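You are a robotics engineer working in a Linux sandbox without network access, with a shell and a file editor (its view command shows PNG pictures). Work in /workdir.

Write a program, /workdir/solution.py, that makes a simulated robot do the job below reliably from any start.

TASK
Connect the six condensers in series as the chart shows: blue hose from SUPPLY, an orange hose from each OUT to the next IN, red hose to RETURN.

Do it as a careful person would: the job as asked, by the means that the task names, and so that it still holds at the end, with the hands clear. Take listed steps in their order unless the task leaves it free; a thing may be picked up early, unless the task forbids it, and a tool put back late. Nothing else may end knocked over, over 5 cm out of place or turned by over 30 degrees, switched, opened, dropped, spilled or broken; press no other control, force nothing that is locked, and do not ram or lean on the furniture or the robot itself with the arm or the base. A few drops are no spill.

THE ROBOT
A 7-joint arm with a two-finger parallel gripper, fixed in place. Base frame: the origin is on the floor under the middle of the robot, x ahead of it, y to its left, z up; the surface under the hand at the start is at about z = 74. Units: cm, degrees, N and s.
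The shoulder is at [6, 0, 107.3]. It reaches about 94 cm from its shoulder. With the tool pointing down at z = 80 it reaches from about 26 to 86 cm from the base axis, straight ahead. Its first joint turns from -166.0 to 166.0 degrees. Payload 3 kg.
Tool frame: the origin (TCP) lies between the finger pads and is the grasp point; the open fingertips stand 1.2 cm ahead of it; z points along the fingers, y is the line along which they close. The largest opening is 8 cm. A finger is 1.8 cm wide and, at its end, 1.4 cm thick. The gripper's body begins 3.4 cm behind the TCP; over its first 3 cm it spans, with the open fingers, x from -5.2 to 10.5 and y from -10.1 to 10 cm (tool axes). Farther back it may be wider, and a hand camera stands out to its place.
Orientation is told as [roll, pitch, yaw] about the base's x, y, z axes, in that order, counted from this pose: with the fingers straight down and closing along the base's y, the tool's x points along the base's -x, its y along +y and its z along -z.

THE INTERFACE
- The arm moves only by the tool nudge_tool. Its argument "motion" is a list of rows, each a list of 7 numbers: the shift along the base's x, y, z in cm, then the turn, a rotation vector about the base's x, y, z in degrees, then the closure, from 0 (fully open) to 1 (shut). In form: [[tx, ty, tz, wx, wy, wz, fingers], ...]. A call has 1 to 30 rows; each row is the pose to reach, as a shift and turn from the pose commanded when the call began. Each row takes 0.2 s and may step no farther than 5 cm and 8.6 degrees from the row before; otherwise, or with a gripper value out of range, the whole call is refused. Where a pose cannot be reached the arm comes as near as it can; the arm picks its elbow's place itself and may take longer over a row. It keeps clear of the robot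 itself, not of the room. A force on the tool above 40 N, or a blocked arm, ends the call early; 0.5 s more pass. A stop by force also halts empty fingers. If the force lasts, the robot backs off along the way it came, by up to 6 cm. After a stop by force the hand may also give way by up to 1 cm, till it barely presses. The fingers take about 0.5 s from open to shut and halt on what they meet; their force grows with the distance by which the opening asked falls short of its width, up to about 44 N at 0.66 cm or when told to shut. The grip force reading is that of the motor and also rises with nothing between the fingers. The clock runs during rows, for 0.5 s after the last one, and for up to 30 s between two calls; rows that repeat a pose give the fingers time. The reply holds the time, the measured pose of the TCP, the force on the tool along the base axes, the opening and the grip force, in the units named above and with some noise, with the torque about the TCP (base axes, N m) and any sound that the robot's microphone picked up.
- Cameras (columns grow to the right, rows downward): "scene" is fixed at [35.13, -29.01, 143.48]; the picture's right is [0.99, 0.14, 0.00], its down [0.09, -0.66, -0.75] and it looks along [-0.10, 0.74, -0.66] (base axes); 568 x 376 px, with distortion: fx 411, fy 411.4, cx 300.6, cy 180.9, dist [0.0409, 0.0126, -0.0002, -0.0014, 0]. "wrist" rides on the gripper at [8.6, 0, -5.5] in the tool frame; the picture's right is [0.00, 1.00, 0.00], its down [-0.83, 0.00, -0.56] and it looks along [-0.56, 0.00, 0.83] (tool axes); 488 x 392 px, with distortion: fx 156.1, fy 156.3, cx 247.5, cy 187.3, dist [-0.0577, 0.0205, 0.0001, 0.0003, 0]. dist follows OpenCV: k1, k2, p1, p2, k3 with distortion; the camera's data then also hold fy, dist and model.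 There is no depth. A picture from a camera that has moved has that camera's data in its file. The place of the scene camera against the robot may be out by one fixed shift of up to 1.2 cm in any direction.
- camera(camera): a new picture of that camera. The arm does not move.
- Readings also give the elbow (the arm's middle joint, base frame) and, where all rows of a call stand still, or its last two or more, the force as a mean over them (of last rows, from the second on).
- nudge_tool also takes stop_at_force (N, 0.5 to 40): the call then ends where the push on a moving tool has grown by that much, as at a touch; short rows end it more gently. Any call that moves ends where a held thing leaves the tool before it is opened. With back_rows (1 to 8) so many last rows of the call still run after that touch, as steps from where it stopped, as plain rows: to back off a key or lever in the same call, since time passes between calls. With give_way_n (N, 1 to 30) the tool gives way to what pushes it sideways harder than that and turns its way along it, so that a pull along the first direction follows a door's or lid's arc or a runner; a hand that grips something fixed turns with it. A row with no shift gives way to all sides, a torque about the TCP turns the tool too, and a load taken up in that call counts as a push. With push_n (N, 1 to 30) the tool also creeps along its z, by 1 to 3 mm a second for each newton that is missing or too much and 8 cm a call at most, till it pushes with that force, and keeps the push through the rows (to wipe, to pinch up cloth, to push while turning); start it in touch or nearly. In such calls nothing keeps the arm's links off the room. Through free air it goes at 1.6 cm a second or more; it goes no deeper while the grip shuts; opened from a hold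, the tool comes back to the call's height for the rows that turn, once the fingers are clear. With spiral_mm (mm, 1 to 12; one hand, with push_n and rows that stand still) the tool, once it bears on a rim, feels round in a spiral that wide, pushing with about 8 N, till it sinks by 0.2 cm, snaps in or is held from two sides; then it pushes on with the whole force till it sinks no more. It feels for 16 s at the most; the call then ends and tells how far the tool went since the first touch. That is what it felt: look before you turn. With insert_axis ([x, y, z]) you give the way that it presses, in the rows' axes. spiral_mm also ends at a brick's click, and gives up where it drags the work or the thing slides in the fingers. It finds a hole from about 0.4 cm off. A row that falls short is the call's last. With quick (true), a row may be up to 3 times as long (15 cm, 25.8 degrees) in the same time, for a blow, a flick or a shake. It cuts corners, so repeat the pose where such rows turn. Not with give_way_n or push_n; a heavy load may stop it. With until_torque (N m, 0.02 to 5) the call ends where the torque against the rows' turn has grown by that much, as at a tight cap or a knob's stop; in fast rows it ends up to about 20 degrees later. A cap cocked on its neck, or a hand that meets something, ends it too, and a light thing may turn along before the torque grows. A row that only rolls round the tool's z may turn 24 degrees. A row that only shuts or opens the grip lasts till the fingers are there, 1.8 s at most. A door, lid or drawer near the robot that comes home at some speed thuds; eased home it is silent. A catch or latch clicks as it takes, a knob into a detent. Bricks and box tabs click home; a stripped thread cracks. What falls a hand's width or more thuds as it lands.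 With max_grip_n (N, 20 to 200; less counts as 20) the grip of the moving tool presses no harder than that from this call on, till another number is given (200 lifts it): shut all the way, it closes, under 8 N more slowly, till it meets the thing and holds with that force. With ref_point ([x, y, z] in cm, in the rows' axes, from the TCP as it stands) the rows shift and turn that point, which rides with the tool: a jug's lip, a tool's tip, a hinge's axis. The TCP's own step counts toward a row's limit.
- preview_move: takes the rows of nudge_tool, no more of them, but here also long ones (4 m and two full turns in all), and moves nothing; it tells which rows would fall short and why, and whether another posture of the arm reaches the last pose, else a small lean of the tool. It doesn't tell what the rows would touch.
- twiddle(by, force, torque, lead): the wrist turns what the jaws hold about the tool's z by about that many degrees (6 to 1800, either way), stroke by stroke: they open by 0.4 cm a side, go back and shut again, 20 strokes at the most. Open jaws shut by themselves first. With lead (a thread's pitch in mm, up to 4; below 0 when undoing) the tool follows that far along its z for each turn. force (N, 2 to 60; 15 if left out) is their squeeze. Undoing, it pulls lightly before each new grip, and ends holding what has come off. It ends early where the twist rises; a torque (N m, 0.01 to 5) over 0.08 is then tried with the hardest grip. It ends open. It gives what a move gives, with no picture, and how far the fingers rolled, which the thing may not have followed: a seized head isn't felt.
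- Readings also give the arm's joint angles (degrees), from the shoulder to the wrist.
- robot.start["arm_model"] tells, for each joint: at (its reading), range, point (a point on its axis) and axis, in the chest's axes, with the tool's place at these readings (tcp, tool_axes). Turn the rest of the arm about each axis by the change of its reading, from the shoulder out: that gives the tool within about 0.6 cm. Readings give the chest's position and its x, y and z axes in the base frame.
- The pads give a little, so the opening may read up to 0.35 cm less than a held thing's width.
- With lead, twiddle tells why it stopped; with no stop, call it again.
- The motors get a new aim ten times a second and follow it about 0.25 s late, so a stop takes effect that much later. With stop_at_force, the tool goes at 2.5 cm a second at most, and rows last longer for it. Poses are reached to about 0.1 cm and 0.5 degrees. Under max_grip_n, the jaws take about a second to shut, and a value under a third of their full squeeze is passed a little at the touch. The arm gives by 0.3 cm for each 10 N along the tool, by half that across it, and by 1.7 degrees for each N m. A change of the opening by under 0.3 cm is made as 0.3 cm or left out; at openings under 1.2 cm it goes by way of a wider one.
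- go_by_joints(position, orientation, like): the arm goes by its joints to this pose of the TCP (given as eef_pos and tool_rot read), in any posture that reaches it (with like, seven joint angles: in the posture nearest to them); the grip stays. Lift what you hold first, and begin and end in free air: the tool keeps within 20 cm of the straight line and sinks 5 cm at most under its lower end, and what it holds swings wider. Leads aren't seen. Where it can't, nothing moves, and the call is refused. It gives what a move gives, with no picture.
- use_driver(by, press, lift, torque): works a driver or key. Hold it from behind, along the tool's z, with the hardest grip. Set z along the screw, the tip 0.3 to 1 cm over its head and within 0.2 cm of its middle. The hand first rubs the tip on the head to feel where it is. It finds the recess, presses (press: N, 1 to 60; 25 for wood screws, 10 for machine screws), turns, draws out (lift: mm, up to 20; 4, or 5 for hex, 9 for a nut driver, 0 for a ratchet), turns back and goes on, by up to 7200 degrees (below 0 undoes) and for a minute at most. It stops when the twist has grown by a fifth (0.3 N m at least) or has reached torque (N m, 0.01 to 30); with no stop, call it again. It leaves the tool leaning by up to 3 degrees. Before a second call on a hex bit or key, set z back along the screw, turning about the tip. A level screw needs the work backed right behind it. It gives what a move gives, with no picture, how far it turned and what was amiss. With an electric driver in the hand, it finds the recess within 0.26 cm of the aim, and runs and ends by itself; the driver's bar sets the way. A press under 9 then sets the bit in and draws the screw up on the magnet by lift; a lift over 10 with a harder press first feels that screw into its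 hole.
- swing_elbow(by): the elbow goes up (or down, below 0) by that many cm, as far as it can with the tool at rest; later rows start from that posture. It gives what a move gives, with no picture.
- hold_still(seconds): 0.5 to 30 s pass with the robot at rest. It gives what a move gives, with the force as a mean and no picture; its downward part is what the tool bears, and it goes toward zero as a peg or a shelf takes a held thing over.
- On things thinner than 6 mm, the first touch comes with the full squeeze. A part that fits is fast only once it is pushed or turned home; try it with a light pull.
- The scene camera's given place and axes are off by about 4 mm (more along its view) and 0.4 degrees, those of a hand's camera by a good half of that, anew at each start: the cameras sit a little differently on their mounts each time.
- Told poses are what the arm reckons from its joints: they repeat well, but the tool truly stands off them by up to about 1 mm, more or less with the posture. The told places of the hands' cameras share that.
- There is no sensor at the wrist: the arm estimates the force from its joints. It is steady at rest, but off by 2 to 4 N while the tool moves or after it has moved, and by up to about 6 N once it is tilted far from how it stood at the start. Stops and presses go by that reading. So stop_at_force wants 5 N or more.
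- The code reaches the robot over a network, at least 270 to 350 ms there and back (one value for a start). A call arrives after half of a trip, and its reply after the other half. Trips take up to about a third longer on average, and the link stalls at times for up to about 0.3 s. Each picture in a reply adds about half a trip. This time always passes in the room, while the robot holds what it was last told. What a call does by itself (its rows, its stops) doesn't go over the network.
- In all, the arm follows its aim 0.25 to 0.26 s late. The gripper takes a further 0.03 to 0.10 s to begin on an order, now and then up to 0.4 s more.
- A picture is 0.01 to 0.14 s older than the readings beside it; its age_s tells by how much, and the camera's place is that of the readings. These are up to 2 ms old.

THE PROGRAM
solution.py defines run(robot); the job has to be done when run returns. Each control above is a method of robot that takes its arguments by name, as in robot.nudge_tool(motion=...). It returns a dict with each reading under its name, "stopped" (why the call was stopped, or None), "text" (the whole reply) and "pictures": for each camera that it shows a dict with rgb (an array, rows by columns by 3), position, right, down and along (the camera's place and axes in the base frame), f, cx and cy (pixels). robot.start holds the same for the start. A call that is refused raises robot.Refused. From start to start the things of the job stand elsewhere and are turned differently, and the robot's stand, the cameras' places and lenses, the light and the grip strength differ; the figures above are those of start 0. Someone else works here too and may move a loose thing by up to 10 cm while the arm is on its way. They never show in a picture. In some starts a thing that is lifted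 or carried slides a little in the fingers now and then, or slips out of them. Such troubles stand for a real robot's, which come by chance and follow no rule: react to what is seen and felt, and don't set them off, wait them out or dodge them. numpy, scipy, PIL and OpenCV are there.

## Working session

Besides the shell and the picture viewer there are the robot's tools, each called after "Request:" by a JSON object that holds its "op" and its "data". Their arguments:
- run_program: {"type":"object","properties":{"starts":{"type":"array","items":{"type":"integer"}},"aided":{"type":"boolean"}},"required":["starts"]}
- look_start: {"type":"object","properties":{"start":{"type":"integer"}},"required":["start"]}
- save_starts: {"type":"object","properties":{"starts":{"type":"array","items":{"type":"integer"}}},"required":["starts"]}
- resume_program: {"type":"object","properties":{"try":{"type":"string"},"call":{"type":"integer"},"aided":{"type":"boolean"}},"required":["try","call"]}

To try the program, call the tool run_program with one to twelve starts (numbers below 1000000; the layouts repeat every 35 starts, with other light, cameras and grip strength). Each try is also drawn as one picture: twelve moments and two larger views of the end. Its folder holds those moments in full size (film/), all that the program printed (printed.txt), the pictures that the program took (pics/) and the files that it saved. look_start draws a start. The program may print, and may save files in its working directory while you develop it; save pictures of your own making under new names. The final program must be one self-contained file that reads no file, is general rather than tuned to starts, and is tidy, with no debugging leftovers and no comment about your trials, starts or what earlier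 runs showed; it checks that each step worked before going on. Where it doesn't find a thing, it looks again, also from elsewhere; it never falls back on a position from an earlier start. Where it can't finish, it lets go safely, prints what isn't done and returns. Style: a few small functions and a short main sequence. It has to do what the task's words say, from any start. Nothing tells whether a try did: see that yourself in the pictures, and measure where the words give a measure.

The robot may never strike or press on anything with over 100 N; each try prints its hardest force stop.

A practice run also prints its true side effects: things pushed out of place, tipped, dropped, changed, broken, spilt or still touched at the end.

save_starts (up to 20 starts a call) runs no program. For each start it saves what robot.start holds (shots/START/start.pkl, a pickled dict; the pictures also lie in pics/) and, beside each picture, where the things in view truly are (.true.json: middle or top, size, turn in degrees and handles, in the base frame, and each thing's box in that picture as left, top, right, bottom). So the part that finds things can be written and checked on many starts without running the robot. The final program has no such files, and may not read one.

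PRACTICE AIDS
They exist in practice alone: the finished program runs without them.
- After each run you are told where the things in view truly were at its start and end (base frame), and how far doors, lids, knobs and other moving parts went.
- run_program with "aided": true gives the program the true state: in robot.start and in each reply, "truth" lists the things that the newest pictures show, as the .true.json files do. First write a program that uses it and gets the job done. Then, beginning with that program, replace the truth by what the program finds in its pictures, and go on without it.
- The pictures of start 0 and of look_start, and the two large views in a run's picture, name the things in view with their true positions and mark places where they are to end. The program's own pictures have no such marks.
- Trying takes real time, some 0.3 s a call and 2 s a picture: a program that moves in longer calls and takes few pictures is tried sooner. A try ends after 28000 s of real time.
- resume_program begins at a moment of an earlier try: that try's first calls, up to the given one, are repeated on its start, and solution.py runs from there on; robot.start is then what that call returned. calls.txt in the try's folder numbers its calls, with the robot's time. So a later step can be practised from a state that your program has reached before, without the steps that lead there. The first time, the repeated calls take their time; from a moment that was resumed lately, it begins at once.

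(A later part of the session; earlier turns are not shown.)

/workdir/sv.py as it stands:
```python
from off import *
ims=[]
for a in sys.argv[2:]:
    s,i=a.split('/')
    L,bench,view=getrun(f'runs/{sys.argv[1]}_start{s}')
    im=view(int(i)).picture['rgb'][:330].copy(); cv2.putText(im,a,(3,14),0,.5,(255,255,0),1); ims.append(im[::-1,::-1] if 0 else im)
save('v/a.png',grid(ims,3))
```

View /workdir/v/a.png

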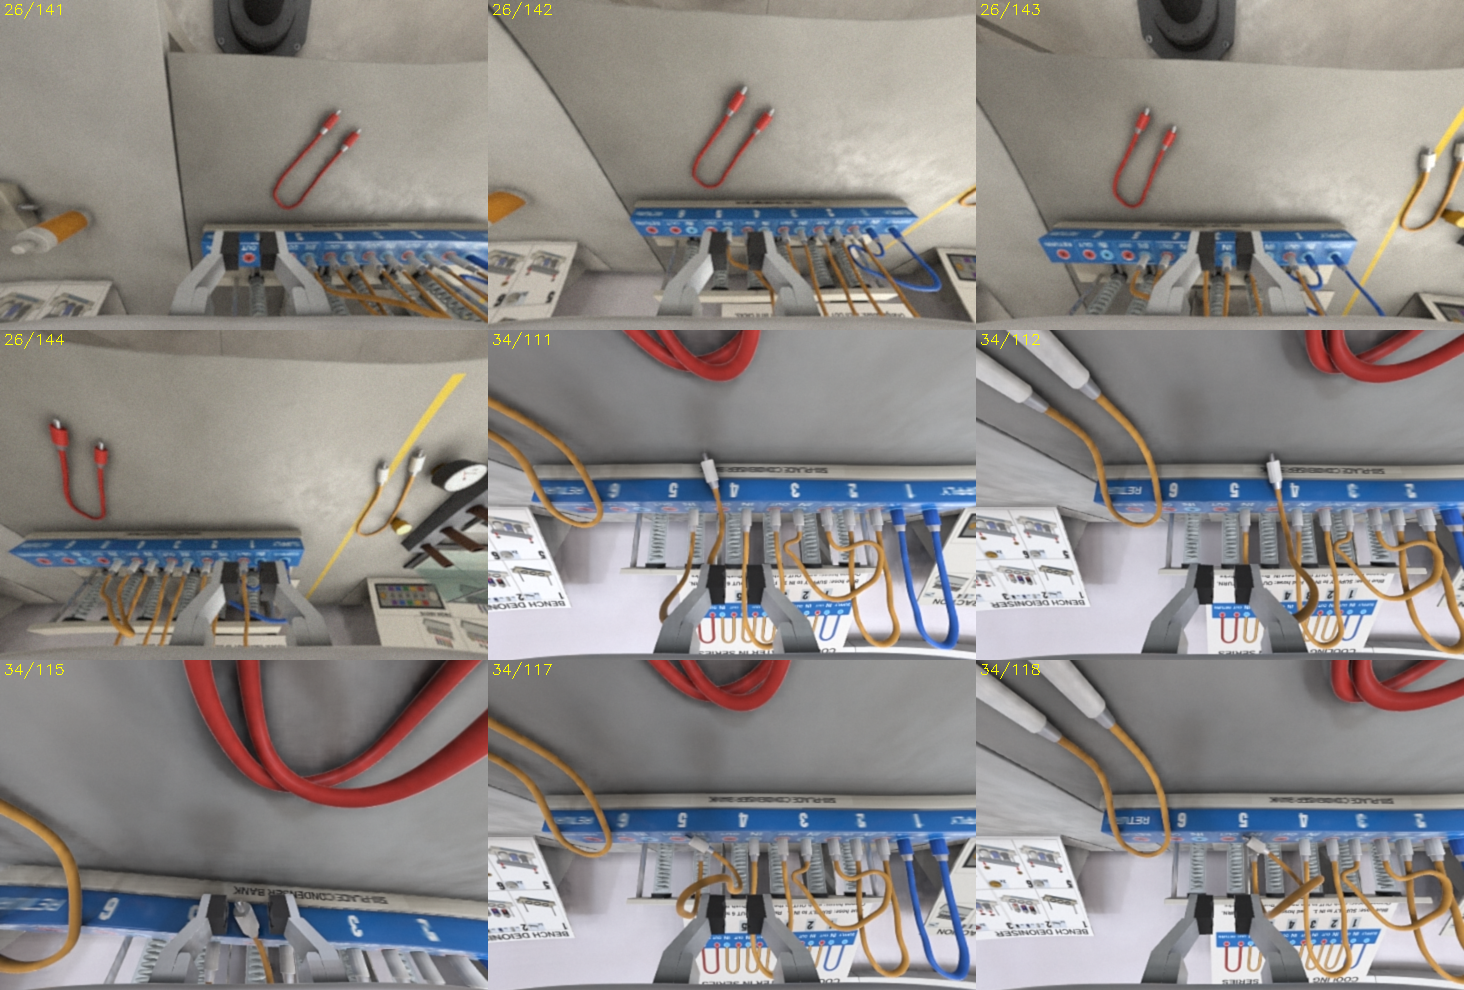

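```bash
cd /workdir && grep -n "76 N\|at 7[0-9] N\|blocked" runs/029_start34/trace.txt runs/029_start34/calls.txt | cut -c1-250 | head; for s in 34 29; do grep -n "stopped\|STOP\|limit" runs/029_start$s/trace.txt | grep -v "changed by as much" | cut -c1-260 | head -8; done; echo; for a in "26 78 84" "28 107 112" "34 296 302" "114 83 88" "34 270 275"; do set -- $a; echo "== $a"; awk -v a=$2 -v b=$3 '/^# pic/{p=$3} p>=a && p<=b' runs/029_start$1/trace.txt | grep "^# found\|^# cand\|^# EV [ph]" | cut -c1-100 | head -8; done; python3 sv.py 029 26/80 26/81 26/83 28/109 28/110 28/112 34/298 34/299 34/301
```

```text
runs/029_start34/trace.txt:3757:t 3047.4 [36.64, -20.84, -2.05] e 1.04 0.8 F [0, -1, 4] g 0.55 19 q [-35, 57, 63, 136, -70, 48, 72]  stopped in row 1: the force on the tool passed its limit at 76 N (the readings are from after the stop); the commande
3757:t 3047.4 [36.64, -20.84, -2.05] e 1.04 0.8 F [0, -1, 4] g 0.55 19 q [-35, 57, 63, 136, -70, 48, 72]  stopped in row 1: the force on the tool passed its limit at 76 N (the readings are from after the stop); the commanded pose is now the measured one
1173:t 1418.9 [21.92, -1.26, 2.23] e 0.05 0.4 F [-1, -2, 1] g 0.0 14 q [3, 72, 62, 104, -131, 45, 89]  stopped in row 11: the held thing left the tool; the commanded pose is now the measured one
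1447:t 1713.7 [25.37, -6.16, -1.04] e 0.20 0.6 F [0, -4, 0] g 0.0 0 q [-4, 72, 62, 113, -133, 47, 95]  stopped in row 1: the held thing left the tool; the commanded pose is now the measured one
2157:t 2499.5 [48.52, -22.26, 3.13] e 0.08 0.3 F [2, -1, 0] g 0.0 3 q [-48, 80, 79, 128, -76, 73, -21]  stopped in row 17: the held thing left the tool; the commanded pose is now the measured one
2216:t 2568.6 [18.42, -1.7, 3.84] e 0.90 0.5 F [3, -6, 4] g 1.2 19 q [0, 81, 68, 106, -146, 46, 87]  stopped in row 3: the force on the tool passed its limit at 42 N (the readings are from after the stop); the commanded pose is now the measured one
2225:t 2582.9 [18.44, -1.38, 4.29] e 1.16 0.7 F [2, -7, 3] g 1.21 19 q [3, 76, 68, 103, -127, 45, 77]  stopped in row 4: the force on the tool passed its limit at 43 N (the readings are from after the stop); the commanded pose is now the measured one
2337:t 2728.9 [27.01, -0.75, 9.66] e 15.45 0.1 F [-2, 1, 0] g 0.0 23 q [16, 71, 69, 71, -64, 89, 14]  stopped in row 4: the held thing left the tool; the commanded pose is now the measured one

== 26 78 84
# found 0 [11.6, -0.2, 1.2] [0.0, -0.2, -1.0] 0.52
# found 0 [14.8, 0.1, 1.1] [-0.1, 0.0, -1.0] 0.47
# found 0 [18.5, 0.3, 1.2] [-0.1, 0.2, -1.0] 0.47
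# found 0 [21.8, -0.2, 1.1] [-0.0, -0.1, -1.0] 0.5
# found 0 [18.6, -0.1, 1.1] [0.0, -0.1, -1.0] 0.51
# found 0 [15.0, -0.6, 1.3] [0.1, -0.4, -0.9] 0.47
# found 0 [18.5, 0.6, 1.6] [-0.0, 0.3, -1.0] 0.43
# found 0 [14.8, -0.9, 1.4] [-0.0, -0.5, -0.9] 0.45
== 28 107 112
# found 0 [16.8, -5.8, -1.1] [-0.8, -0.5, -0.3] 0.81
# found 0 [18.5, -0.4, 1.3] [0.0, -0.4, -0.9] 0.47
# found 0 [22.0, -0.2, 1.4] [-0.0, -0.1, -1.0] 0.48
# found 0 [11.7, -0.2, 1.1] [-0.0, -0.1, -1.0] 0.47
# found 0 [17.9, -0.2, 5.1] [0.2, -0.6, -0.8] 0.43
# found 0 [13.4, 0.3, 5.7] [0.5, 0.0, -0.8] 0.44
# found 0 [16.7, -5.5, -1.3] [-0.8, -0.4, -0.4] 0.78
# found 0 [14.9, 0.0, 1.2] [0.0, -0.1, -1.0] 0.52
== 34 296 302
# found 0 [38.4, -0.5, 4.3] [0.1, -0.4, -0.9] 0.45
# found 0 [44.7, -5.0, -2.9] [0.9, 0.3, -0.4] 0.48
# found 0 [27.0, -2.2, 2.4] [0.5, -0.8, -0.3] 0.44
# found 0 [41.6, -1.7, 3.9] [0.2, -0.1, -1.0] 0.42
# found 0 [21.9, -0.2, 1.1] [0.0, -0.2, -1.0] 0.52
# found 0 [39.8, -0.8, 4.5] [-0.5, -0.1, -0.9] 0.47
# found 0 [41.7, -1.6, 3.9] [0.2, -0.1, -1.0] 0.42
# found 0 [38.0, -1.3, 4.5] [0.0, -0.6, -0.8] 0.45
== 114 83 88
# found 0 [-1.7, -9.8, -4.5] [-0.4, 0.9, -0.2] 0.44
# found 0 [8.0, -0.3, 1.1] [0.0, -0.2, -1.0] 0.43
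# found 0 [-0.6, -9.7, -3.9] [-0.2, 1.0, -0.1] 0.43
# found 0 [7.9, -0.0, 1.1] [-0.0, -0.1, -1.0] 0.46
# found 0 [-1.0, -9.6, -4.1] [-0.2, 1.0, -0.1] 0.44
# found 0 [7.8, 0.1, 1.1] [-0.0, -0.1, -1.0] 0.46
# found 0 [7.8, 0.1, 1.1] [-0.0, -0.1, -1.0] 0.46
# found 0 [7.8, -0.6, 1.2] [-0.1, -0.3, -0.9] 0.43
== 34 270 275
# found 0 [32.8, -1.1, 1.4] [0.1, -0.5, -0.8] 0.47
# found 0 [44.7, -5.0, -2.9] [0.9, 0.3, -0.3] 0.48
# found 0 [21.8, 0.0, 1.1] [-0.0, -0.0, -1.0] 0.5
# found 0 [32.9, -1.2, 1.4] [0.1, -0.5, -0.8] 0.47
# found 0 [21.9, -0.4, 1.1] [0.0, -0.3, -1.0] 0.49
# found 0 [20.0, 0.1, 3.2] [-0.7, -0.0, -0.7] 0.44
# found 0 [22.1, -0.7, 1.3] [0.1, -0.4, -0.9] 0.45
# found 0 [25.8, -0.4, 1.2] [0.1, -0.3, -1.0] 0.5
```

View /workdir/v/a.png

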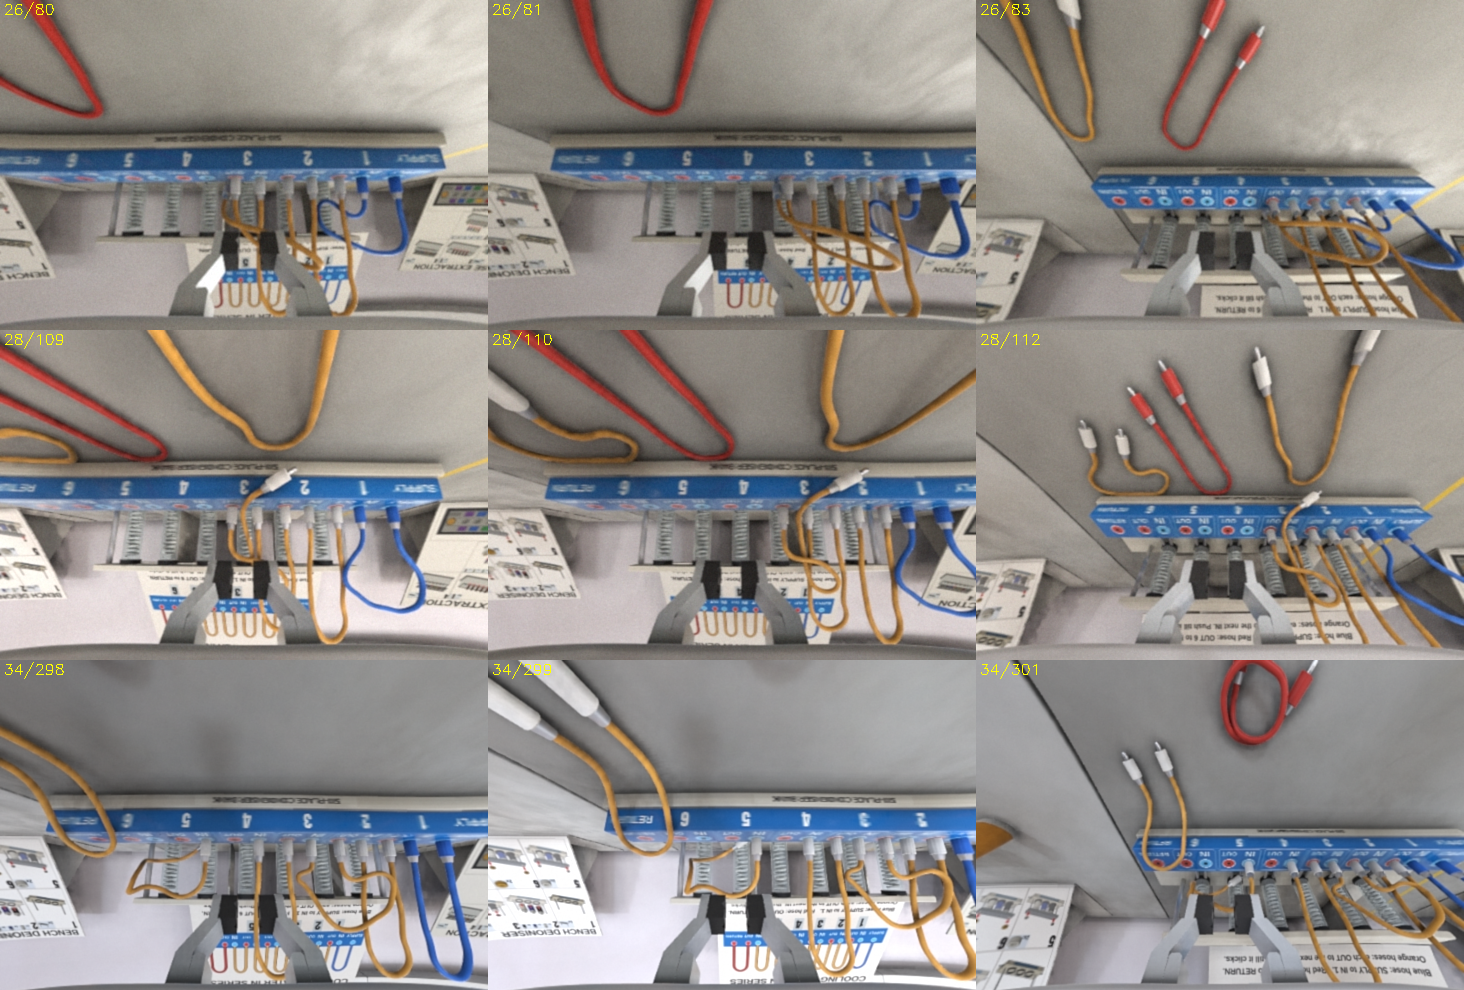

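```bash
cd /workdir && sed -n 3745,3760p runs/029_start34/trace.txt | sed 's/ q \[[^]]*\]//' | cut -c1-170; echo; awk '/^# pic/{p=$3} p>=145 && p<=240' runs/029_start29/trace.txt | grep -v "^# found\|^# pair\|^# shift\|^# EV J" | sed 's/ q \[[^]]*\]//' | grep "^# \(EV\|seat [4-7]\|grasp\|held\|close\)\|pop\|snap\|left the" | cut -c1-150 | head -75; python3 sv.py 029 29/131 29/146 29/150 29/163 29/166 29/170 29/194 29/198 29/231
```

```text
# choices [(3.52, False, [33.0, -19.0, -4.0])]
# free place [0.24, 35.3, 0.69, -0.63, 0.0]
# drag 0.72 [36.81, -21.37, -3.91] 0.52 [37.53, -21.91, -3.32] 2.6
t 3027.0 [-4.98, -13.98, 13.0] e 0.03 0.1 F [1, -1, -2] g 2.6 0  
t 3029.2 [15.89, -17.67, 12.49] e 0.06 0.4 F [1, -2, -1] g 2.6 0  
t 3031.5 [36.95, -21.4, 12.01] e 0.10 0.3 F [0, -2, -1] g 2.6 0  
t 3032.9 [36.82, -21.28, 4.67] e 0.07 0.2 F [1, -2, 0] g 2.6 0  
t 3036.5 [37.13, -21.13, -1.52] e 0.03 0.3 F [0, -1, -1] g 2.6 0  
t 3037.9 [37.01, -21.13, -2.51] e 0.26 0.3 F [1, -2, 5] g 2.6 0  
t 3040.4 [36.96, -21.25, -3.01] e 0.82 0.1 F [1, -2, 3] g 2.6 0  stopped in row 8: the force on the tool changed by as much as was asked; the commanded pose now lies on t
# touch -0.32
t 3041.6 [36.94, -21.23, -2.96] e 0.06 0.1 F [1, -2, 1] g 2.6 0  
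t 3047.4 [36.64, -20.84, -2.05] e 1.04 0.8 F [0, -1, 4] g 0.55 19  stopped in row 1: the force on the tool passed its limit at 76 N (the readings are from after the stop)
t 3049.0 [36.65, -20.85, -2.06] e 0.01 0.1 F [0, -2, -1] g 2.15 0  
t 3051.3 [36.65, -20.91, 5.95] e 0.06 0.1 F [1, -1, -1] g 2.15 0  
t 3052.5 [36.58, -20.88, 12.0] e 0.08 0.1 F [1, -1, -1] g 1.35 0  

# seat 7 [-0.09, 0.28, -0.01] False 0.39
# seat 5 [0.09, 0.04, -0.0] False 0.57
# seat 4 [0.08, -0.04, -0.0] False 0.6
# EV lost[]
# EV anew7
# grasp (0.0, [25.7, -0.28, 1.75], [0.0, 0.69, -0.72], [0.0, 1.0, 0.0], 2.6, False)
# grasp (0.24, [44.15, -18.05, -3.17], [-0.08, -0.69, -0.72], [-0.01, -0.04, -1.0], 2.6, True)
# close [44.07, -18.73, -4.04] [-0.12, -0.99, 0.04] -> [44.04, -18.63, -4.05] [-0.12, -0.99, 0.02] [44.0, -18.63, -3.83] 0.86
# held [-0.08, -0.0, 1.04] [0.74, -0.0, 0.67]
# EV out2.6/47/-0.83
# EV p6
t 1647.6 [21.68, -0.78, 3.82] e 0.05 0.4 F [-1, -2, -1] g 1.17 29 snap 
t 1658.4 [21.7, -1.0, 1.76] e 0.90 0.9 F [1, -3, 19] g 1.17 29 snap 
# grasp (0.31, [25.5, -5.19, -1.59], [0.02, 0.65, -0.76], [0.08, 0.99, -0.06], 2.6, True)
# close [25.54, -4.35, -2.29] [-0.18, -0.06, -0.98] -> [25.53, -4.37, -2.27] [-0.17, -0.06, -0.98] [25.53, -4.28, -2.15] 0.74
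# held [-0.76, -0.0, 1.82] [0.7, 0.0, 0.71]
# EV out3.0/44/-1.74
t 1713.7 [25.37, -6.16, -1.04] e 0.20 0.6 F [0, -4, 0] g 0.0 0  stopped in row 1: the held thing left the tool; the commanded pose is now the measured
# grasp (0.25, [25.42, -5.17, -1.57], [0.01, 0.64, -0.77], [0.08, 0.99, -0.08], 2.6, True)
# close [25.45, -4.34, -2.28] [-0.18, -0.07, -0.98] -> [25.43, -4.35, -2.28] [-0.18, -0.07, -0.98] [25.35, -4.67, -2.26] 0.82
# grasp (0.26, [25.27, -5.18, -1.57], [0.02, 0.64, -0.77], [0.08, 0.99, -0.07], 2.6, True)
# close [25.3, -4.35, -2.28] [-0.19, -0.07, -0.98] -> [25.29, -4.37, -2.27] [-0.19, -0.07, -0.98] [25.34, -4.48, -2.16] 0.76
# EV unplug
# grasp (0.7, [22.31, -0.18, 1.75], [-0.18, 0.67, -0.72], [-0.26, 0.97, 0.0], 2.4, False)
# grasp (0.12, [25.54, -5.05, -1.35], [0.01, 0.57, -0.82], [0.07, 0.98, -0.16], 2.6, True)
# close [25.57, -4.28, -2.13] [-0.19, -0.15, -0.97] -> [25.54, -4.28, -2.12] [-0.19, -0.15, -0.97] [25.5, -4.54, -2.07] 0.82
# held [-0.65, -0.0, 1.7] [0.7, 0.0, 0.71]
# EV out2.8/45/-1.52
# EV unplug
# grasp (0.62, [22.31, -0.18, 1.75], [-0.18, 0.67, -0.72], [-0.26, 0.97, 0.0], 2.4, False)
t 1877.1 [22.31, -0.1, 10.75] e 0.32 0.4 F [0, -1, -1] g 1.22 29 pop, pop 
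# EV p6@@
t 1897.9 [21.85, -0.29, 1.74] e 0.95 1.1 F [1, -6, 21] g 1.21 29 snap 
# seat 6 [0.03, -0.11, 0.05] False 0.52
# seat 5 [-0.05, 0.15, 0.27] False 0.34
# seat 4 [0.03, 0.01, 0.16] False 0.62
# EV lost[]
# EV anew5
# grasp (0.94, [18.35, -0.28, 1.75], [0.0, 0.69, -0.72], [0.0, 1.0, 0.0], 2.4, False)
# grasp (0.38, [23.01, -5.03, -0.71], [0.0, 0.73, -0.68], [0.01, 1.0, 0.0], 2.6, True)
# close [23.02, -4.12, -1.32] [-0.01, 0.05, -1.0] -> [23.02, -4.1, -1.33] [-0.01, 0.05, -1.0] [23.01, -4.17, -1.2] 0.82
# held [-0.19, -0.0, 1.08] [0.7, 0.0, 0.72]
# grasp (0.41, [21.8, -5.0, -0.68], [0.0, 0.74, -0.67], [0.01, 1.0, 0.0], 2.6, True)
# close [21.8, -4.08, -1.27] [-0.02, 0.06, -1.0] -> [21.8, -4.11, -1.25] [-0.01, 0.06, -1.0] [21.78, -4.18, -1.11] 0.82
# held [-0.16, 0.0, 1.11] [0.7, 0.0, 0.72]
# grasp (0.58, [21.63, -4.79, -1.12], [0.0, 0.67, -0.75], [0.01, 1.0, 0.0], 2.6, False)
# close [21.63, -4.2, -1.73] [-0.02, 0.07, -1.0] -> [21.62, -4.24, -1.72] [-0.0, 0.03, -1.0] [21.6, -4.33, -1.79] 0.89
# held [-0.07, -0.0, 0.9] [0.61, 0.0, 0.79]
# EV out2.2/54/-0.66
# held [-0.12, -0.0, 0.85] [0.62, -0.0, 0.79]
# EV out2.3/55/-0.71
# EV unplug
# grasp (0.54, [15.31, -0.18, 1.75], [-0.18, 0.67, -0.72], [-0.26, 0.97, 0.0], 2.4, False)
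t 2252.3 [15.81, 0.3, 10.26] e 0.88 0.0 F [-1, 0, -2] g 1.11 29 pop 
t 2266.5 [42.45, -17.9, -2.43] e 2.23 0.4 F [-5, 3, 1] g 1.07 29 pop stopped in row 10: the force on the tool changed by as much as was asked; the com
# seat 6 [0.19, -0.07, 0.04] False 0.4
# EV lost[]
# EV anew6
# grasp (0.04, [21.83, -0.27, 1.75], [0.18, 0.67, -0.72], [0.26, 0.97, 0.0], 2.6, False)
# grasp (0.06, [38.77, -16.42, -2.62], [0.27, -0.03, -0.96], [-0.22, 0.56, -0.8], 2.6, False)
# close [39.03, -16.47, -3.45] [0.59, -0.58, -0.57] -> [39.01, -16.43, -3.42] [0.61, -0.55, -0.57] [38.87, -16.25, -3.52] 0.79
# held [0.06, 0.0, 0.82] [0.7, -0.0, 0.72]
# EV out2.2/51/-1.17
# EV sink0.7
```

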